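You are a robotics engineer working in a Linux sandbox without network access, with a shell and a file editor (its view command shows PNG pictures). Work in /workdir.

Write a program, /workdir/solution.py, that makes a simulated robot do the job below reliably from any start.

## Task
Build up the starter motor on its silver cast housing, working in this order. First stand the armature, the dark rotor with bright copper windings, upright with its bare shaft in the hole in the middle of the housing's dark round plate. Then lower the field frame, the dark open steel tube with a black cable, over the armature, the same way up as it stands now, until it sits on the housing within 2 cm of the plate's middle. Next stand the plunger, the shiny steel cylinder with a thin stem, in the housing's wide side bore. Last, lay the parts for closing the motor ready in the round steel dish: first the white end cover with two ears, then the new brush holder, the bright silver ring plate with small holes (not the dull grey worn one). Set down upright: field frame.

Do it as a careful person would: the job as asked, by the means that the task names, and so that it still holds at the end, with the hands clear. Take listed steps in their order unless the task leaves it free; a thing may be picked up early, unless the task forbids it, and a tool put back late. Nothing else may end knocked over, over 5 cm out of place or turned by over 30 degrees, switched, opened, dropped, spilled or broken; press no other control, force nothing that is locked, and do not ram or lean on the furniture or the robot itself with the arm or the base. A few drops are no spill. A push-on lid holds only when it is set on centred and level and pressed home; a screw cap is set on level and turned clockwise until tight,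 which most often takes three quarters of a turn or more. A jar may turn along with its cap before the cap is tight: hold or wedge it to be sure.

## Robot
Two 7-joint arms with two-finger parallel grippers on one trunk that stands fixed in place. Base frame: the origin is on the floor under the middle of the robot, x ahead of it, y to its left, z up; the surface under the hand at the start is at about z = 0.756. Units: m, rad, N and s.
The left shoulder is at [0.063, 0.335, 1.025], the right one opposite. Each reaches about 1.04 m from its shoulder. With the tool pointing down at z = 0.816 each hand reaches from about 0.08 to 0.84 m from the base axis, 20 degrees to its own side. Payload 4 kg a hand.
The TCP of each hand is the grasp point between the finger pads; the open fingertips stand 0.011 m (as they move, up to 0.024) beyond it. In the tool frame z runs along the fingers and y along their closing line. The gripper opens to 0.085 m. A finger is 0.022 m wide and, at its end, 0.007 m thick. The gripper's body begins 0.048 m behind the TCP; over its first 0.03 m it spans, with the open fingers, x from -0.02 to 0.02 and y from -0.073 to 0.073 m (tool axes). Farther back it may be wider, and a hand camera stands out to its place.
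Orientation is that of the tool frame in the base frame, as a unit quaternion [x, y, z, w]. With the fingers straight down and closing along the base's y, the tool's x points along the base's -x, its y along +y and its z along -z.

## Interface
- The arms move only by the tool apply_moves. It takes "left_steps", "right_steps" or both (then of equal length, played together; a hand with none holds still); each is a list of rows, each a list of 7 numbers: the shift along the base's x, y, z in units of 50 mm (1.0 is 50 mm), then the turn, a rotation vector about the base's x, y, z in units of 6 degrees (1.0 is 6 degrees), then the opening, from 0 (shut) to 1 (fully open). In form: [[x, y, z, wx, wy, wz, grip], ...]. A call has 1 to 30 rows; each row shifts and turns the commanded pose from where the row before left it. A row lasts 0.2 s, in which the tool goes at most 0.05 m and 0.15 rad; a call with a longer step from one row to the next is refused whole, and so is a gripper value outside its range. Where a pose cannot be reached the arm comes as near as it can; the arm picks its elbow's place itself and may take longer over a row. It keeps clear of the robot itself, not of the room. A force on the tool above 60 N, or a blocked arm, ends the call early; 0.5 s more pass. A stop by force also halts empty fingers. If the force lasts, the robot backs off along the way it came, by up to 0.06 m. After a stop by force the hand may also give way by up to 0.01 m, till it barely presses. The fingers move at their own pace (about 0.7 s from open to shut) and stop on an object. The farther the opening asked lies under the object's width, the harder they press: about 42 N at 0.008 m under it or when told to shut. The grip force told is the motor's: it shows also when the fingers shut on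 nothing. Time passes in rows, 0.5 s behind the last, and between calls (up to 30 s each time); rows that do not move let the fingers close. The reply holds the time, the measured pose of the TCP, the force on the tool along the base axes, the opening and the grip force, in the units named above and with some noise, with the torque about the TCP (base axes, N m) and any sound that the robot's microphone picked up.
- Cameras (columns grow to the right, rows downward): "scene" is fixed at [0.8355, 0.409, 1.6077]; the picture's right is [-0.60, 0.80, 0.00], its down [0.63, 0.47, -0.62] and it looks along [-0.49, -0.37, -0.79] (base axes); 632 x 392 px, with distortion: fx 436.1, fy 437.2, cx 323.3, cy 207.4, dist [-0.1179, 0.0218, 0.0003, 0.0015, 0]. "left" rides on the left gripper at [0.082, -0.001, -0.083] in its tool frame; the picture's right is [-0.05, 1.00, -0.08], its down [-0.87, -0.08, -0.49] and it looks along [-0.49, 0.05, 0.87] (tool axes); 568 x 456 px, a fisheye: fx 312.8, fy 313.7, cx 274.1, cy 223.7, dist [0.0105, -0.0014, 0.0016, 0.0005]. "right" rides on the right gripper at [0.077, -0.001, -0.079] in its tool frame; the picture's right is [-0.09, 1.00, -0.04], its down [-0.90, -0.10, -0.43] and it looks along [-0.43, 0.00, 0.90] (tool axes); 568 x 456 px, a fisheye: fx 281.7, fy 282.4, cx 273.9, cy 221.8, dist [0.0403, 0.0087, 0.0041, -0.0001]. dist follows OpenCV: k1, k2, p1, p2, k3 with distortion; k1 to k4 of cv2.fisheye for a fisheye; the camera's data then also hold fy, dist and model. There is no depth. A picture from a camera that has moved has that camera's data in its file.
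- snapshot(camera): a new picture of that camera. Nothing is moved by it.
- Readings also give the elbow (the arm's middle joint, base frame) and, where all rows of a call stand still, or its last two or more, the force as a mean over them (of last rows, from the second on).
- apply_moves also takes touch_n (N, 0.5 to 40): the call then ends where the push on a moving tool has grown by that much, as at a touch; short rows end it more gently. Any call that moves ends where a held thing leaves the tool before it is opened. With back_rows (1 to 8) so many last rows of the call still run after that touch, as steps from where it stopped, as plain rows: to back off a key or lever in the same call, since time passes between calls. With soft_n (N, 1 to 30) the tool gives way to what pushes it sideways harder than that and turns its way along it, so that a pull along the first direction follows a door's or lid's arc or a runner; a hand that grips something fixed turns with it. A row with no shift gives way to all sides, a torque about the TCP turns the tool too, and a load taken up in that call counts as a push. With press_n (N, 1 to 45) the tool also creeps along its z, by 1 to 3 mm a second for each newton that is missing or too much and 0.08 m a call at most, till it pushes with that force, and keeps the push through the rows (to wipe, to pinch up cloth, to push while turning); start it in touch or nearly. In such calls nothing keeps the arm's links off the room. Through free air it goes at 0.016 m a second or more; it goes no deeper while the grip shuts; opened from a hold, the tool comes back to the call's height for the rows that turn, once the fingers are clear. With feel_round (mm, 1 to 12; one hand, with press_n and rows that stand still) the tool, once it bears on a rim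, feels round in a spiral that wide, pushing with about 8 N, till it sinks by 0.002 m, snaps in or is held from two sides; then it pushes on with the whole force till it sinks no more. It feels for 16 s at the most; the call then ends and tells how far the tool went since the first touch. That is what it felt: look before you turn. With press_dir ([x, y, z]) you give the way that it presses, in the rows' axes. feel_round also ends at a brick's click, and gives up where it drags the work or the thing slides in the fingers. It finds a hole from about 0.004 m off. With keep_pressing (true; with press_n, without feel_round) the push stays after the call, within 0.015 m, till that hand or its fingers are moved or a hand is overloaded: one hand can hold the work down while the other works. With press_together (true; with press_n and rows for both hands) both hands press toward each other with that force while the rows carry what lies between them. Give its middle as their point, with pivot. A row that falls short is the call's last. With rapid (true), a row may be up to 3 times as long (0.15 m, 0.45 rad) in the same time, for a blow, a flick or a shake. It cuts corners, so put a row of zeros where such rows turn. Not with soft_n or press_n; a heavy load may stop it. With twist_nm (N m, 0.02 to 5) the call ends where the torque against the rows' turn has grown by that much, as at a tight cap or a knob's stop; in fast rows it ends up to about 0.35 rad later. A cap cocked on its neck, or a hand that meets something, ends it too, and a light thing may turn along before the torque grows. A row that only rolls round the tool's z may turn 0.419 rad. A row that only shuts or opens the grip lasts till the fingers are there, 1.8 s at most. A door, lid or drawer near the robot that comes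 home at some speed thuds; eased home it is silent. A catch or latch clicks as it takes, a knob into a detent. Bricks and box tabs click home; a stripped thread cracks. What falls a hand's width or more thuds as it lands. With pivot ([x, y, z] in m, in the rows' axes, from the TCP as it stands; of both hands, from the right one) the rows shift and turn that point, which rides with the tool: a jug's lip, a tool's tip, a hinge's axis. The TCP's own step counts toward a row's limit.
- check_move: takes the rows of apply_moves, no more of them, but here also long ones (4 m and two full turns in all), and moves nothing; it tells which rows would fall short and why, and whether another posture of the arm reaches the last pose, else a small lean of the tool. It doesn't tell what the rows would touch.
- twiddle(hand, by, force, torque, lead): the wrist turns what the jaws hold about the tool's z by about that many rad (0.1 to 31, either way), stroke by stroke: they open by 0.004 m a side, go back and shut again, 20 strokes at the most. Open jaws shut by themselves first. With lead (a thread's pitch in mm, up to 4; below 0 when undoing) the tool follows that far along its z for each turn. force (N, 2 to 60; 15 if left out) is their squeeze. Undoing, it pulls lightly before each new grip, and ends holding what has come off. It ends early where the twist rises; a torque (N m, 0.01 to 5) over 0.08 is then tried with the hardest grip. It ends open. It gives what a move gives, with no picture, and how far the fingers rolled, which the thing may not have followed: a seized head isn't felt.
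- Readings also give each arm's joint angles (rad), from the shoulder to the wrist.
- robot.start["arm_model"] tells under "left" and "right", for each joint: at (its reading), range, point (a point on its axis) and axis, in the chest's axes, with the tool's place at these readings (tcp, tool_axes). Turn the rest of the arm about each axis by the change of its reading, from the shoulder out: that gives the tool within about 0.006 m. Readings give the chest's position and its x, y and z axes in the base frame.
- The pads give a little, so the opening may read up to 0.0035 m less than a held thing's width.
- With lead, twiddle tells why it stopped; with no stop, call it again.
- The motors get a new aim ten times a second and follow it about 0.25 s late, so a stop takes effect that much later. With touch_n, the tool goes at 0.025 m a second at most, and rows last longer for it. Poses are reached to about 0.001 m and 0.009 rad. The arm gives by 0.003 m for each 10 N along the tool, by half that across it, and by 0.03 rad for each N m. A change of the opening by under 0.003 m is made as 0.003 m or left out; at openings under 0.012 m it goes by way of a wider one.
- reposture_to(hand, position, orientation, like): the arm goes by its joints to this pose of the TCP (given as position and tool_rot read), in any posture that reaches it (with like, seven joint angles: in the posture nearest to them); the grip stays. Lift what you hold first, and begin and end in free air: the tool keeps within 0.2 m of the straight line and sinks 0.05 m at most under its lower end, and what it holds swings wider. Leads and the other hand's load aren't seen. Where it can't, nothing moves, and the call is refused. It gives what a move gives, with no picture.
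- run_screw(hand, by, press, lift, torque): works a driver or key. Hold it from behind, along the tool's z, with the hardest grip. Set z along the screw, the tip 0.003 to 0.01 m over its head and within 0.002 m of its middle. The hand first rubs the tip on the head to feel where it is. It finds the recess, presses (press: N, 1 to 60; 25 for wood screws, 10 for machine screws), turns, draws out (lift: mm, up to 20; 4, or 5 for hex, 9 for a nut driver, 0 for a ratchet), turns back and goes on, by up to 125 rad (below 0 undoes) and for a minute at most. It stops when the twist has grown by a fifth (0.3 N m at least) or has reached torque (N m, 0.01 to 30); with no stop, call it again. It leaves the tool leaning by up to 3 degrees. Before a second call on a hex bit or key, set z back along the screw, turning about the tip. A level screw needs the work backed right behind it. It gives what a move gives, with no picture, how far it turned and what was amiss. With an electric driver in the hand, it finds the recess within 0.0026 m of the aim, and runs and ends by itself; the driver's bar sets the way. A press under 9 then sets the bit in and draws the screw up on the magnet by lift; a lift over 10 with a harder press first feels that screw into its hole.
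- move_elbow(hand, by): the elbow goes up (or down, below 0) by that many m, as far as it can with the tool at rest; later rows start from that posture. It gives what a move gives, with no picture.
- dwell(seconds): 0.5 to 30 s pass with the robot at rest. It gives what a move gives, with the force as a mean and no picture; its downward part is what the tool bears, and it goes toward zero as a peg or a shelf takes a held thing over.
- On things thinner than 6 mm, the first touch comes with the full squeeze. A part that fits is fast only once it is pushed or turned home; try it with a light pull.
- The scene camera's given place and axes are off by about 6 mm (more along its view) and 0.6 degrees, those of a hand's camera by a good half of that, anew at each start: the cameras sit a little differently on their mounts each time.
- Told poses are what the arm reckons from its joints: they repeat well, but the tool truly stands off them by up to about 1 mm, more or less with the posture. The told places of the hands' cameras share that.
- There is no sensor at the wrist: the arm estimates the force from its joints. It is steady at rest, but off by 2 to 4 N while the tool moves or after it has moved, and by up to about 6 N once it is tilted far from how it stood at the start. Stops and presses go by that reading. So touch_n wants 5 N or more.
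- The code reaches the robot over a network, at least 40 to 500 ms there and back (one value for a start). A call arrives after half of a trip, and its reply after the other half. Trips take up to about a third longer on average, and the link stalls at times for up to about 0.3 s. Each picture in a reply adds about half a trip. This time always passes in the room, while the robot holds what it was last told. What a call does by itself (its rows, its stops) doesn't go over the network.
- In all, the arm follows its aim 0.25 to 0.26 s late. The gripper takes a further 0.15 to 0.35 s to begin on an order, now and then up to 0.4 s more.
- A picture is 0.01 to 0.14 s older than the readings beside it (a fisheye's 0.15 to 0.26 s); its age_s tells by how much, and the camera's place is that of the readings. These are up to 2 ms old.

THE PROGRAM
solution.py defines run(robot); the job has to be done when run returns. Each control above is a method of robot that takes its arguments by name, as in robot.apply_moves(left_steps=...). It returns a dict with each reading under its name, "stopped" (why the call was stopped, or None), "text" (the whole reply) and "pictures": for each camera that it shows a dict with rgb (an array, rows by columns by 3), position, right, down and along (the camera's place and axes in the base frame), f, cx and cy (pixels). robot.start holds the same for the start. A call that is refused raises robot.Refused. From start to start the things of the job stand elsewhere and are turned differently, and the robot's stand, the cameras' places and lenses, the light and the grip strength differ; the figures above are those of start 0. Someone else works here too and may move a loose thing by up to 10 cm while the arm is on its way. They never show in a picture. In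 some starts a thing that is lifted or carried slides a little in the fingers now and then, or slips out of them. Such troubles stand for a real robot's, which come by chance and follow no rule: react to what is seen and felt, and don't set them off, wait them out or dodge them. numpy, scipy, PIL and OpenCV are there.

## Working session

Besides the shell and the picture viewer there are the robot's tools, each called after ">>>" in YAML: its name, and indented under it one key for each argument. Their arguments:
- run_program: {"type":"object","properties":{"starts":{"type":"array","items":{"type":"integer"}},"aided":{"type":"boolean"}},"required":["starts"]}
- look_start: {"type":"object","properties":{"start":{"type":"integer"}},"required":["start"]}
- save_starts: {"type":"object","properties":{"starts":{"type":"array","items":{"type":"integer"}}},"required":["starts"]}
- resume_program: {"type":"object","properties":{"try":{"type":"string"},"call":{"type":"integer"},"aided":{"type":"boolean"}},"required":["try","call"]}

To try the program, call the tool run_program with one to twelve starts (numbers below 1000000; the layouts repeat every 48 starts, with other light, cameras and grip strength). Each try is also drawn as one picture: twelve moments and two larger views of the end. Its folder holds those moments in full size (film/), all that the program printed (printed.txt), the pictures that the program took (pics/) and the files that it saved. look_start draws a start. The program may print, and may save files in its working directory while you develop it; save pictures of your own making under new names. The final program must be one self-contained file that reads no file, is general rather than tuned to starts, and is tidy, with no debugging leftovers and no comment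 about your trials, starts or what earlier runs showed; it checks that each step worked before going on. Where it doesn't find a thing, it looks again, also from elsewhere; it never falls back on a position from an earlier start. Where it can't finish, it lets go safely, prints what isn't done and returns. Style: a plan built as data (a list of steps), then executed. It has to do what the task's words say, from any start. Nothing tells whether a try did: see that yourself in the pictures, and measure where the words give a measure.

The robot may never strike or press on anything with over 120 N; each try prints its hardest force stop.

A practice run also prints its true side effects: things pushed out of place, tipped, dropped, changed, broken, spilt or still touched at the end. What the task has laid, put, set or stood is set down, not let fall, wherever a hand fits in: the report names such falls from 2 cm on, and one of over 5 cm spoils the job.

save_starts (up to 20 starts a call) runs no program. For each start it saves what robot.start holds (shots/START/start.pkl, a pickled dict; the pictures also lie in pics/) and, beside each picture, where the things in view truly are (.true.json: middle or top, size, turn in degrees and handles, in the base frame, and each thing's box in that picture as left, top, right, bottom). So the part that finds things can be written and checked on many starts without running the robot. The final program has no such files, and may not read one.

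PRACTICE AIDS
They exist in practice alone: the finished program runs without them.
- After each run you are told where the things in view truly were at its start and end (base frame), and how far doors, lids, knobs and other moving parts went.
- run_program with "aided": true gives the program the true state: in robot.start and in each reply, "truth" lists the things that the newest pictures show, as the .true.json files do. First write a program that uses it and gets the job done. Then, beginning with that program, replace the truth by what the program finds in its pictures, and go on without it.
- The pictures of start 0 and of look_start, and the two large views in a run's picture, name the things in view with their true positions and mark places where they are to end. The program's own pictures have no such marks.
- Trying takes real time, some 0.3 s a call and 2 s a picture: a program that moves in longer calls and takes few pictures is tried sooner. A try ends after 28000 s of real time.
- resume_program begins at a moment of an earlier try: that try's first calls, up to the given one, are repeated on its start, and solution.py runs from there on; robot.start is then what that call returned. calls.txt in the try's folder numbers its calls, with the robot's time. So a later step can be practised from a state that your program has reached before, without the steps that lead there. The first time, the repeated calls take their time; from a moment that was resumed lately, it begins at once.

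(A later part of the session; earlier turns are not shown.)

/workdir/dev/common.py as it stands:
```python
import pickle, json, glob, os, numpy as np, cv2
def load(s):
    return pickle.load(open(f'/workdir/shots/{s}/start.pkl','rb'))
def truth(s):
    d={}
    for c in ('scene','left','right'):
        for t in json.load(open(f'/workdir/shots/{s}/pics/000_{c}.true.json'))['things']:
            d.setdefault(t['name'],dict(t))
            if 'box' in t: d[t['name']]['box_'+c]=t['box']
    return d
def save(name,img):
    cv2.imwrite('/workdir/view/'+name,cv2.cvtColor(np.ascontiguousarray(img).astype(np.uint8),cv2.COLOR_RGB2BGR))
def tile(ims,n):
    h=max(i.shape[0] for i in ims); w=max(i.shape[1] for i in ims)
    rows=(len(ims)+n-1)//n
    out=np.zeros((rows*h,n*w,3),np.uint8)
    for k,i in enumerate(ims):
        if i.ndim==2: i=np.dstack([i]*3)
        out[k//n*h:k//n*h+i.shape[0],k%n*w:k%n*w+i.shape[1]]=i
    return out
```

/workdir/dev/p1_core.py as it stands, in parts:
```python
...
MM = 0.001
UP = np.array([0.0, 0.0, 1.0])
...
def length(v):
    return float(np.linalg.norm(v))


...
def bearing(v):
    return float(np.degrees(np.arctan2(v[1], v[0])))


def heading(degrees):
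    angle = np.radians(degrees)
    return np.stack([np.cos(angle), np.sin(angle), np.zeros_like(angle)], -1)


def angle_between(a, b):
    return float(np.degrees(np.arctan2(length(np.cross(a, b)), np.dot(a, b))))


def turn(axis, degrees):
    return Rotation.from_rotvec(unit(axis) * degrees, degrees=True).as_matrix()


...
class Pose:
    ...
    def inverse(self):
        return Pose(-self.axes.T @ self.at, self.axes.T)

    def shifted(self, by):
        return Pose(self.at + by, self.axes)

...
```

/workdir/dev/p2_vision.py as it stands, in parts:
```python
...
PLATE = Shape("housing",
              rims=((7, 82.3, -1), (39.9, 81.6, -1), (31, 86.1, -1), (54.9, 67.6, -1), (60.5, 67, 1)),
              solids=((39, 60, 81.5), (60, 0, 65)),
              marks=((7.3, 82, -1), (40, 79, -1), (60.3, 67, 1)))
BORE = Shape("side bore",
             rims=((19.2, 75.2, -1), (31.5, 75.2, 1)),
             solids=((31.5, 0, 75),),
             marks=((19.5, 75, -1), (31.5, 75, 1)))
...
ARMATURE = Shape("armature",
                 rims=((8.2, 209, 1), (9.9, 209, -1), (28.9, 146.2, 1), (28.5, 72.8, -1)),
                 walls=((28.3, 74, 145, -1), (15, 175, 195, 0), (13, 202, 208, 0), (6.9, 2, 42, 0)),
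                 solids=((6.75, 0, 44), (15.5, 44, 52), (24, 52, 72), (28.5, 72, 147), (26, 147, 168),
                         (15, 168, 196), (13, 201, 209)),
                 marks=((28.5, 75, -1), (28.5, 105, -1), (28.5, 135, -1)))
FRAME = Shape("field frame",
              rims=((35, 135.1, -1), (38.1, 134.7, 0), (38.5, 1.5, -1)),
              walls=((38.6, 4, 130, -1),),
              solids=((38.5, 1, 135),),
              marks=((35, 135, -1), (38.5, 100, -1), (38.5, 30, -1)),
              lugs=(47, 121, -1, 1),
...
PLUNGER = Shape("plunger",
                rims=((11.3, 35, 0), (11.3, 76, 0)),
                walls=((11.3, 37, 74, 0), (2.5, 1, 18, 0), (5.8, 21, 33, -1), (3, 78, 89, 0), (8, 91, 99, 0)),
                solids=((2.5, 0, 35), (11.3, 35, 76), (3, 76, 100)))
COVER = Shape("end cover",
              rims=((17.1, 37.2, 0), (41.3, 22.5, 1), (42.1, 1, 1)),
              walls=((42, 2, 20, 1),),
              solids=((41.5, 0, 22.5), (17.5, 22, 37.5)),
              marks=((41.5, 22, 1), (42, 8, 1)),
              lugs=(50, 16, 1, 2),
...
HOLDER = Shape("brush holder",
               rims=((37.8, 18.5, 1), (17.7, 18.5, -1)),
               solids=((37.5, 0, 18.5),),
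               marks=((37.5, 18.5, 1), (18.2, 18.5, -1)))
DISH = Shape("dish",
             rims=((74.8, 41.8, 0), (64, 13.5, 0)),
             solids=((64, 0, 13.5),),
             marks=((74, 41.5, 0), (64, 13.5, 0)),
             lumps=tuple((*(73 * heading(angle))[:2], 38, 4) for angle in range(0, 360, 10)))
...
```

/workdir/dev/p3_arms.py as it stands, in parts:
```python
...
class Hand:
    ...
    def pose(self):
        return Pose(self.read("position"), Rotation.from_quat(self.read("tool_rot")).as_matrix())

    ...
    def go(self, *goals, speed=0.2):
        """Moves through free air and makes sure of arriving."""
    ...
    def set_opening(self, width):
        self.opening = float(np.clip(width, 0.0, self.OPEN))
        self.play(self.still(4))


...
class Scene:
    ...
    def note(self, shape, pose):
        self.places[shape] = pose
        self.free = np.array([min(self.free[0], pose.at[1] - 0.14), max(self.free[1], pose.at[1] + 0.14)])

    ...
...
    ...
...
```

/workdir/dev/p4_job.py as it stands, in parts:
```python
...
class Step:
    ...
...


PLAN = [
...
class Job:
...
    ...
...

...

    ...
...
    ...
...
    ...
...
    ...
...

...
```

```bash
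        if shape is BORE and PLATE in self.places:
            poses = [p for p in poses if abs(length(p.at - self.places[PLATE].at) - BORE_FROM_PLATE) < 0.01]
        found = [fit(shape, pose, chart.views, on_bench(pose), others) for pose in poses]
        found = [(pose, share) for pose, share in found if share > SURE]
        if shape is HOLDER:
            face = 0.028 * heading(np.arange(0, 360, 10)) + HOLDER.height * UP
            found = [(pose, share + tones(pose(face), chart.views, others).mean()) for pose, share in found]
        if found:
            pose = max(found, key=lambda item: item[1])[0]
            self.note(shape, face_lugs(shape, pose, chart.views, others) if shape.lugs else pose)
        return bool(found)

    def gaps(self, hand, balls, skip=()):
        """How far each ball is from the bench, the parts, the other arm and any clutter to the sides."""
        points, (_, y, z) = balls[:, :3], balls[:, :3].T
        lumps = [pose.balls(shape.lumps) for shape, pose in self.places.items()]
        lumps = np.vstack([hand.other.balls(hand.other.pose, hand.other.width) + [0, 0, 0, 0.02], *lumps])
        clutter = np.maximum(np.minimum(y - self.free[0], self.free[1] - y), z - self.bench - self.CLUTTER_HEIGHT)
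        gaps = [z - self.bench, (cdist(points, lumps[:, :3]) - lumps[:, 3]).min(1), np.maximum(clutter, balls[:, 3] + 0.008)]
        gaps += [distances(shape, pose, points) for shape, pose in self.others(*skip)]
        return np.min(gaps, 0) - balls[:, 3]

    def cost(self, hand, pose, width, skip=()):
        """How awkward this tool pose is; infinite where it is out of reach or touches something."""
        strain = hand.strain(pose)
        if strain.max() > 1:
            return np.inf
        balls = hand.balls(pose, width)
        gaps = self.gaps(hand, balls, skip)
        if gaps.min() < 0:
            return np.inf
        return np.sum(0.3 * strain ** 2 + 2 * strain ** 8) + np.sum(np.maximum(1 - gaps / balls[:, 3], 0) ** 2)

    def room(self, hand, pose):
        """The least gap round the arm and its load at this pose; below 0 where it is out of reach."""
        if hand.strain(pose).max() > 1.03:
            return -1.0
        balls = [hand.balls(pose, max(hand.opening, hand.width))]
        if hand.part:
            rims = [(*point[:2], z, 0) for radius, *ends in hand.part.solids for z in ends
                    for point in radius * heading(np.arange(0, 360, 45))]
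            balls.append((pose @ hand.hold).balls([*rims, *hand.part.lumps]))
        return self.gaps(hand, np.vstack(balls)).min()

    def route(self, hand, goal):
        """The lowest way to goal that keeps the arm and its load well clear of everything."""
        start, routes = hand.pose, []
        for z in np.arange(min(start.at[2], goal.at[2], self.bench + 0.4), self.bench + 0.52, 0.025):
            ends = [pose.at_height(max(z, pose.at[2])) for pose in (start, goal)]
            routes.append((min(self.room(hand, pose) for pose in hand.between(*ends, 0.02, 8)), [*ends, goal]))
            if routes[-1][0] > 0.02:
                break
        room, route = max(routes, key=lambda item: item[0])
        return route if room > 0.005 else None
E
cat > p4_job.py <<'E'


# ---------------------------------------------------------------- the plan

ALL_ROUND = tuple(range(0, 360, 15))


@dataclass(frozen=True)
class Grip:
    """A way to take a part, in mm and degrees.

    The fingers cross the part's axis at height, where it is width across, and reach depth beyond it.
    They lean from its axis by pitch and may come from any of the sides round it; cost ranks the grips.
    """
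    height: float
    width: float
    depth: float
    pitch: float = 0
    sides: tuple = ALL_ROUND
    cost: float = 0

    @property
    def opening(self):
        return min((self.width + 28) * MM, Hand.OPEN)

    def tool(self, side):
        """The tool's pose in the part's frame."""
        crossing = Pose(self.height * MM * UP, attitude(side, self.pitch))
        return Pose(crossing.along(self.depth * MM - fingertip_reach(self.width * MM)), crossing.axes)


@dataclass(frozen=True)
class Step:
    """One part to be brought to its seat, in mm and degrees.

    It is to rest with its foot level above the bench and aside from the seat's axis, tipped by tip
    and turned about its own axis by one of spins. It is lowered from stroke above that; the other
    hand watches if it is a close fit. Once let go, it may be off by slack and lean by play.
    """
    words: str
    part: Shape
    seat: Shape
    grips: tuple
    level: float
    stroke: float
    aside: float = 0
    tip: float = 0
    spins: tuple = ALL_ROUND
    close_fit: bool = False
    slack: float = 6
    play: float = 0

    def goal(self, seat, spin=0):
        across = Pose(seat.at, turn(UP, -60))
        return across @ Pose(np.array([self.aside, 0, self.level]) * MM, turn([0, 1, 0], self.tip) @ turn(UP, spin))


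PLAN = [
    Step("stand the armature in the hole of the housing's plate", ARMATURE, PLATE,
         grips=(Grip(185, 31.6, 8), Grip(186, 31.6, 7, -25, cost=0.5),
                Grip(118, 57, 14, -55, cost=3), Grip(118, 57, 14, -75, cost=3)),
         level=40, stroke=50, close_fit=True, play=2),
    Step("lower the field frame over the armature", FRAME, PLATE,
         grips=(Grip(115, 77, 13, -48), Grip(100, 77, 13, -65, cost=1), Grip(80, 77, 13, -75, cost=2)),
         level=82, stroke=180, close_fit=True),
    Step("stand the plunger in the side bore", PLUNGER, BORE,
         grips=tuple(Grip(71, 22.6, depth, way * pitch, (0, 180), cost=0.5 * (way > 0))
                     for depth, pitch in ((1.4, 45), (3, 55), (4.6, 65), (6.2, 75)) for way in (-1, 1)),
         level=18, stroke=68, close_fit=True, slack=9, play=8),
    Step("lay the end cover in the dish", COVER, DISH,
         grips=(Grip(32, 36, 5, 0, (0, 90, 180, 270)), Grip(33, 36, 2.5, -20, cost=1), Grip(33, 36, 1.5, -35, cost=1.5)),
         level=14, stroke=45, aside=-20.5, spins=(75, 90, 105, 255, 270, 285)),
    Step("lay the new brush holder in the dish", HOLDER, DISH,
         grips=(Grip(17, 75, 9), Grip(17, 75, 9, -25, cost=2)),
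         level=30, stroke=45, aside=27, tip=26, slack=15, play=6),
]

SURVEY = [(0.42, 0.20, 1.08, 140, 0), (0.58, 0.06, 1.06, 90, -25), (0.66, 0.15, 1.18, 10, -35),
          (0.50, 0.15, 1.06, 10, 0), (0.58, 0.42, 1.08, -10, -25), (0.50, 0.45, 1.09, -70, 5),
          (0.45, 0.30, 1.07, -130, 10)]
WORK_AREA = (0.28, -0.72), (1.0, 0.68)
HOVER = 0.065 * UP
NUDGES = [np.zeros(3)] * 2 + [size * MM * heading(angle) for size in (0.9, 1.8) for angle in (0, 180, 90, 270)]
ATTEMPTS = 6


# ---------------------------------------------------------------- doing it

class Job:
    """Carries out the steps with both hands."""

    def __init__(self, robot):
        readings = dict(robot.start)
        self.hands = left, right = Hand(robot, "left", readings), Hand(robot, "right", readings)
        left.other, right.other = right, left
        self.scene = Scene()

    def travel(self, hand, goal):
        route = self.scene.route(hand, goal)
        if not route or not hand.reaches(*route):
            raise Trouble(f"the {hand.side} arm has no free way")
        hand.go(*route, speed=0.12 if hand.part else 0.22)

    def withdraw(self, *hands):
        for hand in hands:
            if length(hand.pose.at - hand.home.at) > 0.02:
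                self.travel(hand, hand.home)

    # Looking

    def survey(self):
        """Looks the bench over with both hands, calibrates their cameras and finds the things."""
        scene, views = self.scene, []
        for hand in self.hands:
            self.withdraw(hand.other)
            for x, y, z, yaw, pitch in SURVEY:
                hand.go(Pose(np.array([x, hand.sign * y, z]), attitude(-hand.sign * yaw, pitch)), speed=0.24)
                views.append(hand.look())
        offsets, points = adjust_bundle(views)
        for view, offset in zip(views, offsets):
            view.pose = view.told @ small_motion(offset)
        for hand in self.hands:
            hand.correction = small_motion(offsets[[view.side == hand.side for view in views]].mean(0))
        heights = points[np.abs(points[:, 2] - np.median(points[:, 2])) < 0.004, 2]
        scene.bench = np.median(heights)
        chart = Chart(views, *WORK_AREA)
        for shape in SHAPES:
            scene.spot(shape, chart)
        levels = [fit(shape, pose, views, LEVEL, scene.others(shape))[0].at[2]
                  for shape, pose in scene.places.items() if pose.z[2] > 0.9]
        lift = np.median([scene.bench, *levels]) - scene.bench
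        scene.bench += lift
        for shape, pose in scene.others():
            scene.note(shape, fit(shape, pose.shifted(lift * UP), views, on_bench(pose), scene.others(shape))[0])

    def watch(self, hand, target, across):
        """Brings the hand's camera to where it sees target well, and square to the direction across."""
        options = []
        for yaw, pitch, distance in product(range(0, 360, 30), (-70, -55, -40, 0, 20), (0.26, 0.32, 0.4)):
            pose = hand.aiming(target, attitude(yaw, pitch), distance)
            camera = pose @ hand.mount
            cost = self.scene.cost(hand, pose, Hand.OPEN) + 8 * distance + 3 * (camera.z @ across) ** 2 + camera.z[2] ** 2
            if cost < np.inf and self.scene.room(hand, pose) > 0.03:
                patch = target + 0.02 * heading(np.arange(0, 360, 60))
                blocked = [hidden(shape, place, patch, camera.at) for shape, place in self.scene.others()]
                options.append((cost + 4 * np.mean(np.any(blocked, 0)), pose))
        hand.opening = Hand.OPEN
        for _, pose in sorted(options, key=lambda option: option[0])[:12]:
            route = self.scene.route(hand, pose)
            if route and hand.reaches(*route):
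                hand.go(*route)
                return hand.look()
        raise Trouble(f"the {hand.side} camera finds no place to look from")

    def search(self, shape, near):
        """Looks for a thing that is not where it was: round that place first, then over the whole bench."""
        self.scene.places.pop(shape, None)
        free = [hand for hand in self.hands if not hand.part]
        targets = [near[:2]] + [np.array(spot) for spot in product((0.45, 0.72), (-0.4, 0.0, 0.4))]
        views = []
        for target in sorted(targets, key=lambda spot: length(spot - near[:2])):
            hand = min(free, key=lambda h: length(h.shoulder[:2] - target))
            if hand.other in free:
                self.withdraw(hand.other)
            for angle in (0, 60, 120):
                views.append(self.watch(hand, np.append(target, self.scene.bench + 0.15), heading(angle)))
            if self.scene.spot(shape, Chart(views, *WORK_AREA)):
                return
        raise Trouble(f"the {shape.name} is nowhere to be seen")

    def confirm(self, shape, views, things=()):
        """Tells whether the thing is still where it was noted, and notes its place more exactly."""
        before = self.scene.places[shape]
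        pose, share = fit(shape, before, views, on_bench(before), [*self.scene.others(shape), *things])
        if share > SURE:
            self.scene.note(shape, pose)
        return share > SURE

    def measure_hold(self, hand, views):
        """Finds how the part sits in the fingers now: it may have slid or swung between them."""
        tool, part = hand.pose, hand.pose @ hand.hold
        swings = np.degrees(0.012 / hand.part.height) * np.array([0, 1, -1, 2, -2])
        found = []
        for slide, angle in product((0, 0.006, 0.012), swings.clip(-16, 16)):
            start = part.turned(turn(tool.axes[:, 1], angle), tool.at).shifted(-slide * UP)
            pose, share = fit(hand.part, start, views, PINCHED, self.scene.others(), tool.axes)
            found.append((share - 3 * length(pose.at - part.at), pose))
        share, pose = max(found, key=lambda item: item[0])
        if share > 0.8 * SURE:
            hand.hold = tool.inverse() @ pose

    def is_seated(self, step, views):
        """Tells whether the part shows in its seat, and notes it there if so."""
        goal = step.goal(self.scene.places[step.seat])
        laid = self.scene.places.get(step.part, goal)
        goal = Pose(goal.at, swing(laid.z, goal.z) @ laid.axes)
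        starts = [goal] + [goal.turned(turn(heading(angle), step.play), goal.at) for angle in range(0, 360, 60) if step.play]
        pose, share = max((fit(step.part, start, views, LOOSE, self.scene.others(step.part)) for start in starts),
                          key=lambda item: item[1])
        seated = share > 0.8 * SURE and length(pose.at - goal.at) < step.slack * MM and angle_between(pose.z, goal.z) < 2 * step.play + 3
        if seated:
            self.scene.note(step.part, pose)
        return seated

    # Choosing

    def placings(self, step, hand, hold, opening):
        """The spins with which the hand can bring the part, held so, to its seat; the best first."""
        scene, options = self.scene, []
        later = [scene.places[shape].along(shape.height / 2)[:2] for other in PLAN[PLAN.index(step) + 1:]
                 for shape in (other.part, other.seat) if shape in scene.places and shape is not step.seat]
        skip = (step.part,) if step.close_fit else (step.part, step.seat)
        for spin in step.spins:
            goal = step.goal(scene.places[step.seat], spin)
            tool = goal @ hold.inverse()
            cost = scene.cost(hand, tool, opening, skip)
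            if cost < np.inf and hand.strain(tool.shifted((step.stroke + 15) * MM * UP)).max() < 1:
                if later and step.part.lumps:
                    overhang = cdist(later, goal.balls(step.part.lumps)[:, :2]).min(1)
                    cost += 12 * np.sum(np.maximum(1 - overhang / 0.13, 0) ** 2)
                options.append((cost, spin))
        return sorted(options)

    def choose_grip(self, step):
        """The hand, the grip and the tool's pose on the part that serve best both to take and to put it."""
        place, options = self.scene.places[step.part], []
        for hand, grip in product(self.hands, step.grips):
            for tool in map(grip.tool, grip.sides):
                cost = grip.cost + self.scene.cost(hand, place @ tool, grip.opening, (step.part,))
                if cost < np.inf and hand.strain((place @ tool).shifted(HOVER)).max() < 1:
                    options += [(cost + more, hand, grip, tool, spin)
                                for more, spin in self.placings(step, hand, tool.inverse(), grip.opening)[:3]]
        for _, hand, grip, tool, spin in sorted(options, key=lambda option: option[0])[:30]:
            take, put = place @ tool, step.goal(self.scene.places[step.seat], spin) @ tool
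            over = put.shifted(step.stroke * MM * UP)
            route = self.scene.route(hand, take.shifted(HOVER))
            if route and hand.reaches(*route, take, take.shifted(HOVER), over, put):
                return hand, grip, tool
        raise Trouble(f"neither hand can take the {step.part.name} where it is")

    # Handling

    def take(self, step):
        self.withdraw(*self.hands)
        hand, grip, tool = self.choose_grip(step)
        hand.opening = grip.opening
        self.travel(hand, (self.scene.places[step.part] @ tool).shifted(HOVER))
        if not self.confirm(step.part, [hand.look()]):
            raise Trouble(f"the {step.part.name} is not where it was")
        goal = self.scene.places[step.part] @ tool
        hand.go(goal.shifted(0.75 * HOVER), speed=0.06)
        if hand.feel(goal, force=10):
            raise Trouble(f"the fingers met something on their way to the {step.part.name}")
        hand.go(goal, speed=0.02)
        hand.set_opening((grip.width + 6) * MM)
        hand.set_opening((grip.width - 15) * MM)
        if abs(hand.width / MM - grip.width) > 4:
            raise Trouble(f"the fingers did not close on the {step.part.name}")
        hand.part, hand.hold, hand.grip = step.part, hand.pose.inverse() @ self.scene.places.pop(step.part), grip
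        return hand

    def centre(self, hand, goal):
        """Brings the foot of the held part to goal, correcting what the arm misses by."""
        hand.go(goal @ hand.hold.inverse(), speed=0.04)
        for _ in range(4):
            miss = goal.at - (hand.pose @ hand.hold).at
            if length(miss[:2]) < 0.3 * MM:
                break
            hand.go(hand.pose.shifted(miss * [1, 1, 0]), speed=0.02)

    def sight(self, step, hand):
        """Measures anew where the seat is and how the part is held."""
        views = [hand.look()] + ([hand.other.look()] if step.close_fit else [])
        load = [(hand.part, hand.pose @ hand.hold)]
        if not self.confirm(step.seat, views, load):
            raise Trouble(f"the {step.seat.name} is not where it was")
        seat = self.scene.places[step.seat]
        for view in views:
            seen, share = fit(step.seat, seat, [view], STANDING, self.scene.others(step.seat) + load)
            if share > SURE:
                view.pose = view.pose.shifted(seat.at - seen.at)
        self.measure_hold(hand, views)

    def put(self, step, hand):
        scene = self.scene
        for _, spin in self.placings(step, hand, hand.hold, hand.grip.opening):
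            tool = step.goal(scene.places[step.seat], spin) @ hand.hold.inverse()
            route = scene.route(hand, tool.shifted((step.stroke + 12) * MM * UP))
            if route and hand.reaches(*route, tool):
                break
        else:
            raise Trouble(f"the {step.part.name} cannot be brought to the {step.seat.name}")
        hand.go(*route, speed=0.12)
        if step.close_fit:
            self.watch(hand.other, (hand.pose @ hand.hold).at, np.cross(UP, hand.pose.axes[:, 1]))
        height = step.stroke * MM
        for nudge in NUDGES:
            self.sight(step, hand)
            goal = step.goal(scene.places[step.seat], spin).shifted(nudge)
            self.centre(hand, goal.shifted(height * UP))
            hand.feel(hand.pose.shifted(-(height + 0.006) * UP), force=6)
            height = (hand.pose @ hand.hold).at[2] - goal.at[2]
            if height < 2.5 * MM:
                return
            height += 4 * MM
            hand.go(hand.pose.shifted(4 * MM * UP), speed=0.02)
        raise Trouble(f"the {step.part.name} does not go down into its seat")

    def release(self, hand):
        self.scene.note(hand.part, hand.pose @ hand.hold)
        hand.part = None
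        hand.set_opening(hand.grip.opening)
        hand.go(hand.pose.shifted(HOVER), speed=0.06)

    def carry_out(self, step):
        hand = self.take(step)
        self.put(step, hand)
        self.release(hand)
        if not self.is_seated(step, [h.look() for h in self.hands]):
            print(f"the {step.part.name} does not show in its seat")


def run(robot):
    job = Job(robot)
    job.survey()
    for step in PLAN:
        job.carry_out(step)
    job.withdraw(*job.hands)
E
cat > p9_debug.py <<'E'


# ---- development logging
import pickle, time as _time, traceback
np.set_printoptions(precision=1, suppress=True, linewidth=200)
_LOG = open('log.txt', 'w'); _D = {'views': [], 'job': None}
def _log(*a):
    j = _D['job']; print(f"{j.hands[0].readings['t']:6.1f}" if j else '', *a, file=_LOG, flush=True)
def _p(p): return f"{p.at*1000} z{p.z*57.3} x{bearing(p.axes[:,0]):.0f}"
_N = {'armature': 'armature', 'field frame': 'field frame', 'plunger': 'solenoid plunger', 'end cover': 'end cover', 'brush holder': 'brush holder', 'dish': 'steel parts dish', 'housing': 'field frame seat', 'side bore': 'drive housing'}
def _truth(*shapes):
    T = {t['name']: t for t in _D['job'].hands[0].readings.get('truth', [])}
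    for s in shapes:
        if _N[s.name] in T: _log('      TRUTH', *[v for k, v in T[_N[s.name]].items() if k in ('name', 'centre', 'top', 'yaw', 'tilt', 'foot_top_z')])
def _wrap(owner, name, after=None, before=None):
    f = getattr(owner, name, None) if owner else globals().get(name)
    if f is None: return
    def g(*a, **k):
        if before: before(*a, **k)
        t = _time.process_time(); r = f(*a, **k); _D['dt'] = _time.process_time() - t
        if after: after(r, *a, **k)
        return r
    setattr(owner, name, g) if owner else globals().__setitem__(name, g)
_FITS = []
def _shares(shape):
    s = sorted((round(q, 2) for sh, q in _FITS if sh is shape), reverse=True)[:6]; _FITS.clear(); return s
def _look(v, h):
    v.n = len(_D['views']); j = _D['job']
    _D['views'].append((v, {s.name: (p.at, p.axes) for s, p in j.scene.others() + [(x.part, x.pose @ x.hold) for x in j.hands if x.part]}))
    _log('   look', v.n, h.side)
def _play(r, h, rows, **k):
    snd = [h.readings.pop(x) for x in list(h.readings) if 'sound' in x or 'heard' in x]
    _log('      ', h.side[0], len(rows), 'T' if k else ' ', _p(h.pose), 'F', h.read('wrist_force'), f'w{h.width*1000:.1f}', ('foot ' + _p(h.pose @ h.hold)) if h.part else '', (r or '')[10:110], *snd)
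_wrap(Job, '__init__', lambda r, j, robot: _D.update(job=j))
_wrap(None, 'fit', lambda r, sh, *a, **k: _FITS.append((sh, r[1])))
_wrap(None, 'adjust_bundle', lambda r, V: _log('bundle', len(r[1]), r[0][:7].mean(0)*1000, r[0][7:].mean(0)*1000))
_wrap(Hand, 'look', _look)
_wrap(Hand, 'play', _play)
_wrap(Hand, 'reaches', lambda r, h, *g: r or _log('   NOREACH', h.side, _p(g[-1]), h.strain(g[-1])*100))
_wrap(Scene, 'route', lambda r, s, h, g: r or _log('   NOROUTE', h.side, _p(g)))
_wrap(Scene, 'spot', lambda r, s, sh, c: (_log('spot', sh.name, r and _p(s.places[sh]), _shares(sh), f"{_D['dt']:.1f}s"), _truth(sh)), lambda *a: _FITS.clear())
_wrap(Job, 'survey', lambda r, j: _log('bench', j.scene.bench, *[f'\n        {s.name} {_p(p)}' for s, p in j.scene.others()]))
_wrap(Job, 'search', None, lambda j, sh, *a: _log('SEARCH', sh.name))
_wrap(Job, 'confirm', lambda r, j, sh, *a: (_log('   confirm', sh.name, r, _shares(sh), (j.scene.places[sh].at - _D['b'].at)*1000), _truth(sh)), lambda j, sh, *a: (_FITS.clear(), _D.update(b=j.scene.places[sh])))
_wrap(Job, 'measure_hold', lambda r, j, h, v: (_log('   hold', _p(_D['b']), '->', _p(h.hold), _shares(h.part)), _truth(h.part)), lambda j, h, v: (_FITS.clear(), _D.update(b=h.hold)))
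_wrap(Job, 'is_seated', lambda r, j, st, v: (_log('SEATED' if r else 'NOT SEATED', st.part.name, _shares(st.part), st.part in j.scene.places and _p(j.scene.places[st.part].shifted(-st.goal(j.scene.places[st.seat]).at))), _truth(st.part, st.seat)), lambda *a: _FITS.clear())
_wrap(Job, 'choose_grip', lambda r, j, st: _log('GRIP', st.part.name, r[0].side, r[1].height, r[1].pitch, _p(j.scene.places[st.part] @ r[2]), f"{_D['dt']:.1f}s"))
_wrap(Trouble, '__init__', lambda r, e, *a: _log('TROUBLE', *a))
_run = run
def run(robot):
    try:
        _run(robot)
    except Exception:
        _log(traceback.format_exc()); print(traceback.format_exc()[-600:])
    finally:
        _log('END')
        pickle.dump({'bench': _D['job'].scene.bench, 'views': [(v.side, v.pose.at, v.pose.axes, np.packbits(v.clear > .5), pl) for v, pl in _D['views']]}, open('views.pkl', 'wb'))
E
cat > build.sh <<'E'
#!/bin/sh
cd /workdir/dev
cat p1_core.py p2_vision.py p3_arms.py p4_job.py $1 $2 > /workdir/solution.py
python3 -c "exec(open('/workdir/solution.py').read().split('# ---- development')[0])" && wc -l /workdir/solution.py
E
chmod +x build.sh; ./build.sh p9_debug.py
cat > lib.py <<'E'
from common import *
exec(''.join(open(f'/workdir/dev/{n}.py').read() for n in('p1_core','p2_vision','p3_arms','p4_job')))
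import time,sys
np.set_printoptions(precision=1,suppress=True,linewidth=200)
BY={s.name:s for s in SHAPES}
def rundir(run): return glob.glob(f'/workdir/runs/{int(run):03d}_*')[0]
def picfile(f,corr=None):
    side=f[:-4].split('_')[-1]
    p=json.load(open(f[:-4]+'.json'));p['rgb']=cv2.imread(f)[...,::-1]
    return View(p,side,corr[side] if corr else None)
def pic(run,n,corr=None): return picfile(glob.glob(f'{rundir(run)}/pics/{n:03d}_*.png')[0],corr)
def views(run,sel=None):
    d=rundir(run);D=pickle.load(open(d+'/views.pkl','rb'))
    F=sorted((f for f in glob.glob(d+'/pics/*.png') if not os.path.basename(f).startswith('000_')),key=lambda f:int(os.path.basename(f).split('_')[0]));out=[]
    for n in (range(len(D['views'])) if sel is None else sel):
        side,at,axes,bits,pl=D['views'][n];v=picfile(F[n]);assert v.side==side
        v.pose=Pose(at,axes);v.clear=np.unpackbits(bits)[:v.clear.size].reshape(v.clear.shape).astype(np.float32);v.places={BY[k]:Pose(*p) for k,p in pl.items()};v.n=n;v.bench=D['bench'];out.append(v)
    return out
def P_(p): return f"{p.at*1000} z{p.z*57.3} x{bearing(p.axes[:,0]):.0f}"
def overlay(v,items,k=3,half=None,others=(),gam=.7,at=None):
    im=cv2.resize((255*(v.rgb/255)**gam*(1-(1-v.clear[...,None])*[0,.25,.25])).astype(np.uint8),None,fx=k,fy=k,interpolation=cv2.INTER_CUBIC)
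    for sh,pose in items:
        pts,_,_,tone=outline(sh,pose,v.pose.at);ok=in_sight(pts,v,[*items,*others])
        for p,t in zip(v.project(pts)[ok],tone[ok]): cv2.circle(im,tuple(np.round((p+.5)*k-.5).astype(int).tolist()),1 if k>1 else 0,{1:(0,255,0),-1:(255,0,0),0:(0,200,255)}[int(t)],-1)
    if half:
        c=np.round(v.project(items[0][1].along(items[0][0].height*.6) if at is None else at)*k).astype(int);im=np.pad(im,((half*k,)*2,(half*k,)*2,(0,0)));c=np.clip(c,0,[v.rgb.shape[1]*k,v.rgb.shape[0]*k]);im=im[c[1]:c[1]+2*half*k,c[0]:c[0]+2*half*k].copy()
    cv2.putText(im,f"{getattr(v,'n','')} {v.side}",(5,16),0,.5,(255,255,0),2)
    return im
E
cat > show.py <<'E'
# show.py RUN k [part:half] view numbers
from lib import *
run,k=sys.argv[1],int(sys.argv[2]);args=sys.argv[3:];part=half=None
if ':' in args[0]: n,half=args.pop(0).split(':');part=globals()[n];half=int(half)
sel=[i for a in args for i in range(int(a.split('-')[0]),int(a.split('-')[-1])+1)]
ims=[overlay(v,list(v.places.items()),k,half,at=v.places[part].along(part.height*.6) if part else None) for v in views(run,sel)]
save('a.png',tile(ims,max(1,min(len(ims),1800//ims[0].shape[1]))))
E
```

```text
1133 /workdir/solution.py
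```

```bash
cd /workdir/dev; wc -l p*.py; cat > mock.py <<'E'
from lib import *
class Robot:
    class Refused(Exception): pass
    def __init__(s,start): s.start=start;s.r={k:v for k,v in start.items() if k!='pictures'}
    def check_move(s,**k): return {}
    def apply_moves(s,left_steps=None,right_steps=None,**k):
        side='left' if left_steps else 'right'
        for row in left_steps or right_steps:
            assert length(row[:3])<=1 and length(row[3:6])*6<=8.59,row
            s.r[side+'_position']=np.array(s.r[side+'_position'])+.05*np.array(row[:3])
            s.r[side+'_tool_rot']=(Rotation.from_rotvec(np.array(row[3:6])*6,degrees=True)*Rotation.from_quat(s.r[side+'_tool_rot'])).as_quat()
            s.r[side+'_gripper_width']=row[6]*.085;s.r['t']+=.2
        return dict(s.r)
def world(s):
    T=truth(s)
    if s+48<60:
        for k,v in truth(s+48).items(): T.setdefault(k,v)
    job=Job(Robot(load(s)));sc=job.scene;b=sc.bench=T['drive housing']['foot_top_z'][0]
    at=lambda n:np.array([*T[n].get('centre',T[n].get('top'))[:2],b])
    hy=T['drive housing']['yaw']
    pl=at('drive housing')+.0496*heading(hy+21.6)
    sc.note(PLATE,Pose(pl));sc.note(BORE,Pose(pl+.115*heading(hy+202.2)))
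    fy=T['field frame']['yaw'];f=at('field frame')-.009*heading(fy)
    cy=bearing(np.array(T['field lead']['corners'][0])-f) if 'field lead' in T else fy-25
    sc.note(FRAME,Pose(f,turn(UP,cy)));sc.note(ARMATURE,Pose(at('armature')))
    sc.note(COVER,Pose(at('end cover'),turn(UP,T['end cover']['yaw'])));sc.note(HOLDER,Pose(at('brush holder')))
    sc.note(DISH,Pose(at('steel parts dish') if 'steel parts dish' in T else np.array([.37,.42,b])))
    ax=turn(UP,T['solenoid plunger']['yaw']+90)@turn([0,1,0],-90)
    sc.note(PLUNGER,Pose(at('solenoid plunger')+.0113*UP-.05*ax[:,2],ax))
    for h in job.hands: h.look=lambda:None
    return job
def desc(p): return f"{bearing(p.axes[:,0]):4.0f}/{angle_between(p.z,-UP):2.0f}"
if __name__=='__main__':
  for s in map(int,sys.argv[1:]):
    job=world(s);sc=job.scene;out=f'{s:2d}';t0=time.time()
    for h in job.hands: h.go(h.home)
    try:
        for st in PLAN:
            job.withdraw(*job.hands)
            h,g,tool=job.choose_grip(st);p=sc.places[st.part]@tool
            c=sc.cost(h,p,g.opening,(st.part,));h.opening=g.opening
            job.travel(h,p.shifted(HOVER));h.go(p);h.part,h.hold,h.grip=st.part,tool.inverse(),g;sc.places.pop(st.part);h.set_opening(g.width*MM)
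            c2,spin=job.placings(st,h,h.hold,g.opening)[0];goal=st.goal(sc.places[st.seat],spin)
            out+=f" | {h.side[0]}{g.pitch:3d} {desc(p)} {c:.1f}>{desc(goal@tool)} {c2:.1f}"
            if st.part is FRAME: out+=f" c{bearing(goal.axes[:,0]):4.0f}"
            job.travel(h,(goal@tool).shifted((st.stroke+12)*MM*UP))
            if st.close_fit:
                job.watch(h.other,(h.pose@h.hold).at,np.cross(UP,h.pose.axes[:,1]));out+=f" w{desc(h.other.pose)}"
            h.go(goal@tool)
            if st.close_fit: out+=f" g{sc.room(h.other,h.other.pose)*100:.0f}"
            job.release(h)
        job.withdraw(*job.hands)
    except Trouble as e: out+=' TROUBLE '+str(e)
    print(out,f'{time.time()-t0:.0f}s',flush=True)
E
python3 mock.py 0 1 2 3
```

```text
  242 p1_core.py
  268 p2_vision.py
  238 p3_arms.py
  328 p4_job.py
   57 p9_debug.py
 1133 total
 0 | r  0    0/ 0 0.1>  30/ 0 0.4 w -90/70 g5 | r-48  -20/48 0.5>  90/48 0.3 c -75 w  -0/70 g5 | l-55 -173/35 0.4>  15/55 0.2 w -90/20 g5 | l  0   10/ 0 0.1> -45/ 0 0.2 | l  0  -30/ 0 0.1> -60/26 0.1 4s
 1 | r  0    0/ 0 0.1>  30/ 0 0.2 w -90/55 g5 | l-48   29/48 0.1> -45/48 0.1 c -30 w  60/70 g8 | l-65  175/25 0.4> -90/65 0.2 w  -0/70 g7 | l  0  -16/ 0 0.1> -45/ 0 0.1 | l  0  -30/ 0 0.1> -60/26 0.1 4s
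 2 | r  0  -15/ 0 0.1>  15/ 0 0.4 w -90/70 g5 | l-48  -75/48 0.1> -30/48 0.1 c -75 w  60/70 g5 | l-55  176/35 0.6> -75/55 0.1 w   0/55 g5 | l  0  -10/ 0 0.6> -45/ 0 0.1 | l  0  -15/ 0 0.1> -60/26 0.2 3s
 3 | l-25  -60/25 0.1> -30/25 0.1 TROUBLE the right camera finds no place to look from 1s
```

```bash
cd /workdir/dev; (python3 mock.py $(seq 4 25) > /tmp/m1 &  python3 mock.py $(seq 26 47) > /tmp/m2; wait); cat /tmp/m1 /tmp/m2
```

```text
 4 | r  0  -15/ 0 0.1>  15/ 0 0.2 w -90/70 g5 | r-48   -6/48 0.3>  75/48 0.3 c -90 w -30/70 g5 | l-65  175/25 0.7>  -0/65 0.3 w  30/ 0 g6 | l  0    0/ 0 0.3>  15/ 0 0.2 | l  0  -30/ 0 0.0> -60/26 0.2 4s
 5 | l-55  -45/55 0.0> -30/55 0.0 TROUBLE the right camera finds no place to look from 1s
 6 | r  0  -15/ 0 0.1>  15/ 0 0.3 w -90/70 g3 | r-48  111/48 0.7> -30/48 0.2 c   0 w -90/70 g2 | l-55  175/35 0.4>  -0/55 0.1 w  90/40 g3 | l  0    9/ 0 0.3> -45/ 0 0.1 | l  0  -30/ 0 0.0> -60/26 0.2 3s
 7 | r  0  -15/ 0 0.1>  30/ 0 0.4 w -90/55 g3 | r-48  -12/48 0.5> 105/48 0.4 c -75 w  -0/70 g8 | l-55 -176/35 0.3> -90/55 0.2 w   0/70 g6 | l  0  -15/ 0 0.1> -45/ 0 0.2 | l  0  -15/ 0 0.3> -60/26 0.1 3s
 8 | r-25    0/25 0.1>  15/25 0.0 w -60/70 g4 | r-48   40/48 0.0> -15/48 0.2 c -30 w -90/70 g4 | l-55  179/35 0.8> -75/55 0.3 w  60/40 g6 | l  0   -5/ 0 0.6> -45/ 0 0.4 | l  0  -60/ 0 0.2> -60/26 0.2 3s
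 9 | r-25    0/25 0.0>  30/25 0.0 w -90/55 g3 | r-48   48/48 0.0>   0/48 0.2 c  15 w -90/70 g9 | l-55 -172/35 0.3> -90/55 0.2 w   0/70 g6 | l  0   -5/ 0 0.2>  15/ 0 0.3 | l  0  -30/ 0 0.2> -60/26 0.2 3s
10 | r-25  -15/25 0.1>  15/25 0.1 w -90/70 g6 | l-48   34/48 0.1> -45/48 0.1 c -30 w  60/70 g4 | l-55 -179/35 0.5> -75/55 0.1 w  -0/55 g6 | l  0  -15/ 0 0.1>  15/ 0 0.1 | l  0  -30/ 0 0.0> -60/26 0.2 3s
11 | r-25    0/25 0.0>  30/25 0.0 w -60/55 g5 | r-48   38/48 0.0>   0/48 0.2 c -45 w -90/70 g7 | l-55 -173/35 0.4>  15/55 0.1 w  90/55 g9 | l  0   15/ 0 0.1>  15/ 0 0.1 | l  0  -30/ 0 0.1> -60/26 0.1 3s
12 | r-25  -15/25 0.0>  30/25 0.0 w -60/55 g4 | r-48   43/48 0.0> -15/48 0.2 c   0 w -90/70 g3 | l-55 -177/35 0.4>  15/55 0.1 w  90/55 g9 | l  0   -5/ 0 0.1> -45/ 0 0.1 | l  0  -45/ 0 0.0> -60/26 0.1 3s
13 | r  0    0/ 0 0.1>  15/ 0 0.3 TROUBLE the left camera finds no place to look from 1s
14 | r  0    0/ 0 0.2>  30/ 0 0.3 w -90/55 g3 | r-48   18/48 0.2>  75/48 0.2 c -75 w  -0/70 g3 | l-65 -175/25 0.4> -90/65 0.2 w  -0/55 g7 | l  0   20/ 0 0.1>  15/ 0 0.3 | l  0  -30/ 0 0.1> -60/26 0.1 3s
15 | r  0  -15/ 0 0.1>  15/ 0 0.3 TROUBLE the left camera finds no place to look from 1s
16 | r  0  -30/ 0 0.2>  15/ 0 0.3 w -90/70 g5 | l-48   10/48 0.1> -45/48 0.1 c -45 w  60/70 g7 | l-55  175/35 0.6>  -0/55 0.1 w  60/70 g4 | l-35    1/35 0.2> 120/35 0.7 | l  0  -30/ 0 0.1> -60/26 0.3 3s
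17 | r  0  -30/ 0 0.1>  15/ 0 0.2 w -90/70 g5 | l-48  -75/48 0.2> -30/48 0.2 c -75 w  60/70 g7 | l-65  176/25 0.6>  -0/65 0.2 w  60/55 g4 | l-20    8/20 0.5>  15/20 0.3 | l  0  -30/ 0 0.1> -60/26 0.3 4s
18 | r-25  -45/25 0.3>  30/25 0.1 w -60/55 g4 | l-48   25/48 0.1> -45/48 0.1 c -15 w  60/70 g4 | l-55 -174/35 0.4> -75/55 0.1 w   0/70 g5 | l  0   14/ 0 0.1> -45/ 0 0.1 | l  0  -30/ 0 0.0> -60/26 0.1 3s
19 | r  0  -15/ 0 0.1>  30/ 0 0.3 w -60/55 g3 | l-48  -71/48 0.1> -30/48 0.1 c -75 w  60/70 g7 | l-55  180/35 0.4>  15/55 0.1 w  90/55 g9 | l-20  -10/20 0.1> 105/20 0.3 | l  0  -30/ 0 0.1> -60/26 0.1 4s
20 | r  0    0/ 0 0.2>  15/ 0 0.3 w -90/70 g5 | r-48  -17/48 0.3>  90/48 0.3 c -75 w  -0/70 g5 | l-65  179/25 0.5> -90/65 0.2 w   0/55 g6 | l  0   -7/ 0 0.1> -45/ 0 0.1 | l  0  -60/ 0 0.1> -60/26 0.1 4s
21 | r  0  -15/ 0 0.1>  15/ 0 0.4 w -90/70 g7 | r-48   90/48 0.8> -45/48 0.3 c  15 w -90/70 g-2 TROUBLE the left arm has no free way 2s
22 | r  0    0/ 0 0.1>  30/ 0 0.3 w -60/55 g3 | l-48  -67/48 0.1> -45/48 0.1 c -75 w  60/70 g7 | l-65 -179/25 0.4> -90/65 0.2 w   0/55 g6 | l  0   12/ 0 0.1> -45/ 0 0.4 | l  0  -30/ 0 0.0> -60/26 0.1 3s
23 | r  0  -15/ 0 0.1>  30/ 0 0.4 w -60/55 g3 | r-48    8/48 0.0> -15/48 0.2 c -60 w -90/70 g4 | l-55  179/35 0.4>  15/55 0.1 w  90/55 g9 | l  0  -33/ 0 0.1>  15/ 0 0.1 | l  0  -30/ 0 0.1> -60/26 0.1 4s
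24 | r  0  -15/ 0 0.1>  15/ 0 0.3 TROUBLE the left camera finds no place to look from 1s
25 | r  0    0/ 0 0.1>  15/ 0 0.4 TROUBLE the left camera finds no place to look from 1s
26 | r  0  -15/ 0 0.2>  15/ 0 0.4 w -60/70 g7 | l-48  -51/48 0.0> -30/48 0.1 c -75 w  60/70 g7 | l-55  177/35 0.5> -75/55 0.1 w   0/40 g4 | l-35    3/35 0.2> 105/35 0.4 | l  0  -30/ 0 0.0> -60/26 0.1 3s
27 | r  0  -15/ 0 0.1>  15/ 0 0.3 w -90/70 g5 | l-48   -0/48 0.1> -45/48 0.1 c -15 w  60/70 g8 | l-55  177/35 0.6>  -0/55 0.1 w  60/55 g6 | l  0    2/ 0 0.1>  15/ 0 0.1 | l  0  -60/ 0 0.1> -60/26 0.4 4s
28 | r  0  -15/ 0 0.1>  30/ 0 0.5 w -60/55 g3 | l-48  -65/48 0.1> -45/48 0.1 c -15 w  60/70 g7 | l-55  179/35 0.4>  15/55 0.1 w  90/55 g9 | l  0  -13/ 0 0.2> -45/ 0 0.1 | l  0  -30/ 0 0.0> -60/26 0.2 4s
29 | l-25  -60/25 0.8> -30/25 0.1 w -90/20 g3 | l-48    2/48 0.3>-105/48 0.9 c  45 w   0/70 g3 | l-55 -175/35 0.4> -75/55 0.1 w  30/55 g3 | l  0    3/ 0 0.2>  15/ 0 0.1 | l  0  -30/ 0 0.0> -60/26 0.1 3s
30 | l-25  -60/25 0.1> -30/25 0.1 TROUBLE the right camera finds no place to look from 1s
31 | r-25  -15/25 0.0>  15/25 0.0 w -90/70 g6 | r-48  -17/48 0.4>  90/48 0.4 c -75 w -30/70 g8 | l-55 -179/35 0.5>  -0/55 0.1 w  90/55 g9 | l-20    3/20 0.6> 105/20 0.2 | l  0  -30/ 0 0.0> -60/26 0.2 3s
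32 | r  0  -15/ 0 0.2>  30/ 0 0.3 w -30/55 g3 | r-48   55/48 0.2>  75/48 0.2 c -75 w   0/70 g3 | l-65  177/25 0.9>  15/65 0.6 w -60/ 0 g6 | l  0  -16/ 0 0.7> -45/ 0 0.7 | r  0   60/ 0 0.1> 120/26 0.3 3s
33 | r  0  -15/ 0 0.1>  15/ 0 0.3 w -90/70 g5 | l-48  -67/48 0.1> -30/48 0.1 c -75 w  60/70 g5 | l-65  180/25 0.5> -90/65 0.2 w  30/40 g4 | l-20  -21/20 0.3> 105/20 0.3 | l  0  -45/ 0 0.0> -60/26 0.2 3s
34 | r  0  -15/ 0 0.1>  30/ 0 0.4 w -60/55 g4 | l-48  -67/48 0.1> -30/48 0.1 c -75 w  60/70 g6 | l-55  180/35 0.3>  15/55 0.1 w  90/55 g9 | l  0  -12/ 0 0.1>  15/ 0 0.1 | l  0  -30/ 0 0.1> -60/26 0.1 3s
35 | r  0  -15/ 0 0.1>  15/ 0 0.5 w -60/70 g6 | l-48  -68/48 0.1> -45/48 0.1 c -45 w  60/70 g8 | l-55 -178/35 0.6> -75/55 0.1 w  30/40 g6 | l-20    9/20 0.4> -60/20 0.1 | l  0  -30/ 0 0.0> -60/26 0.2 3s
36 | r-25    0/25 0.1>  30/25 0.1 w -60/70 g7 | l-48    7/48 0.3>-105/48 1.0 c  45 w  -0/70 g6 | l-55 -177/35 0.4> -75/55 0.1 w   0/70 g5 | l  0    6/ 0 0.2>  15/ 0 0.0 | l  0  -30/ 0 0.0> -60/26 0.2 3s
37 | r  0  -30/ 0 0.1>  15/ 0 0.4 TROUBLE the left camera finds no place to look from 1s
38 | r-25  -30/25 0.1>  15/25 0.0 w -90/70 g3 | l-48  -49/48 0.1> -45/48 0.1 c -60 w  60/70 g8 | l-55  178/35 0.5>  -0/55 0.1 w  60/70 g5 | l  0   -7/ 0 0.7> -45/ 0 0.1 | l  0  -15/ 0 0.1> -60/26 0.3 3s
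39 | r  0  -15/ 0 0.1>  15/ 0 0.3 w -90/70 g7 | r-48  107/48 0.3> -30/48 0.2 c  15 w -90/70 g-1 | l-65  180/25 0.5> -90/65 0.2 w  -0/55 g5 | l  0    1/ 0 0.2> -45/ 0 0.3 | l  0  -60/ 0 0.0> -60/26 0.1 4s
40 | l-25  -60/25 0.1> -30/25 0.1 TROUBLE the right camera finds no place to look from 1s
41 | r-25  -45/25 1.2>  -0/25 1.1 w -90/70 g4 | l-48  -66/48 0.1> -30/48 0.1 c -45 TROUBLE the right camera finds no place to look from 2sTraceback (most recent call last):
  File "/workdir/dev/mock.py", line 35, in <module>
    job=world(s);sc=job.scene;out=f'{s:2d}';t0=time.time()
  File "/workdir/dev/mock.py", line 18, in world
    job=Job(Robot(load(s)));sc=job.scene;b=sc.bench=T['drive housing']['foot_top_z'][0]
                                                    ~^^^^^^^^^^^^^^^^^
KeyError: 'drive housing'
```

>>> run_program:
  starts: [0]
  aided: true

```text
start 0: the program ran to its end; ended at 351 s after 209 calls; force stops 0; side effects: brush holder is still touched; picture: runs/008_start0/film.png
truly, at the start (base frame, m): armature middle [0.485, -0.312, 0.861], turned -4.0 degrees; housing bearing bore top [0.553, -0.092, 0.796], turned -84.0 degrees; field frame middle [0.545, 0.143, 0.823], turned -160.0 degrees; field frame seat top [0.553, -0.092, 0.838], turned -84.0 degrees; solenoid plunger middle [0.431, -0.201, 0.767], turned -83.0 degrees; end cover middle [0.563, 0.299, 0.775], turned 100.0 degrees; screw dish top [0.408, 0.341, 0.77], turned -44.0 degrees; brush holder middle [0.388, 0.121, 0.765], turned -43.0 degrees; field lead middle [0.484, 0.164, 0.797]; drive housing middle [0.53, -0.048, 0.799], turned -84.0 degrees; number two carbon brush middle [0.402, 0.136, 0.764], slid to -0.0 (shut 0.0, open 0.007); steel parts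 dish middle [0.408, 0.341, 0.777], turned -44.0 degrees
truly, at the end (base frame, m): armature middle [0.553, -0.092, 0.901], turned 11.0 degrees; housing bearing bore top [0.553, -0.092, 0.796], turned -84.0 degrees; field frame middle [0.558, -0.099, 0.905], turned -54.0 degrees; field frame seat top [0.553, -0.092, 0.838], turned -84.0 degrees; solenoid plunger middle [0.498, 0.01, 0.825], turned -90.0 degrees; plunger bore top [0.498, 0.009, 0.774], turned -84.0 degrees; end cover middle [0.399, 0.358, 0.789], turned 46.0 degrees; screw dish top [0.408, 0.341, 0.77], turned -43.0 degrees; brush holder middle [0.424, 0.315, 0.802], turned -77.0 degrees; number three carbon brush middle [0.419, 0.333, 0.812], slid to -0.0 (shut 0.0, open 0.007); number four carbon brush middle [0.404, 0.31, 0.804], slid to -0.0 (shut 0.0, open 0.007); number two carbon brush middle [0.443, 0.322, 0.799], slid to -0.0 (shut 0.0, open 0.007); number one carbon brush middle [0.428, 0.298, 0.79], slid to -0.0 (shut 0.0, open 0.007); steel parts dish middle [0.408, 0.341, 0.777], turned -43.0 degrees; nut driver middle [0.619, 0.473, 0.771], turned -133.0 degrees; empty pail middle [0.394, 0.666, 0.881], turned 162.0 degrees
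truly, parts that move: number two carbon brush slides from 0 (shut) to 7 (open) mm: -0 at the start, -0 to -0 on the way, -0 at the end; number one carbon brush slides from 0 (shut) to 7 (open) mm: -0 at the start, -0 to -0 on the way, -0 at the end; number four carbon brush slides from 0 (shut) to 7 (open) mm: -0 at the start, -0 to -0 on the way, -0 at the end; shift lever turns from 0 (shut) to 25 (open) degrees: -0 at the start, -0 to -0 on the way, -0 at the end; number three carbon brush slides from 0 (shut) to 7 (open) mm: -0 at the start, -0 to -0 on the way, -0 at the end; empty pail handle turns from 0 (shut) to 236 (open) degrees: -0 at the start, -0 to -0 on the way, -0 at the end
Traceback (most recent call last):
  File "solution.py", line 1128, in run
    _run(robot)
    ~~~~^^^^^^^
  File "solution.py", line 1075, in run
    job.carry_out(step)
    ~~~~~~~~~~~~~^^^^^^
  File "solution.py", line 1065, in carry_out
    self.put(step, hand)
    ~~~~~~~~^^^^^^^^^^^^
  File "solution.py", line 1046, in put
    self.sight(step, hand)
    ~~~~~~~~~~^^^^^^^^^^^^
  File "solution.py", line 1024, in sight
    raise Trouble(f"the {step.seat.name} is not where it was")
<run_path>.Trouble: the dish is not where it was
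```

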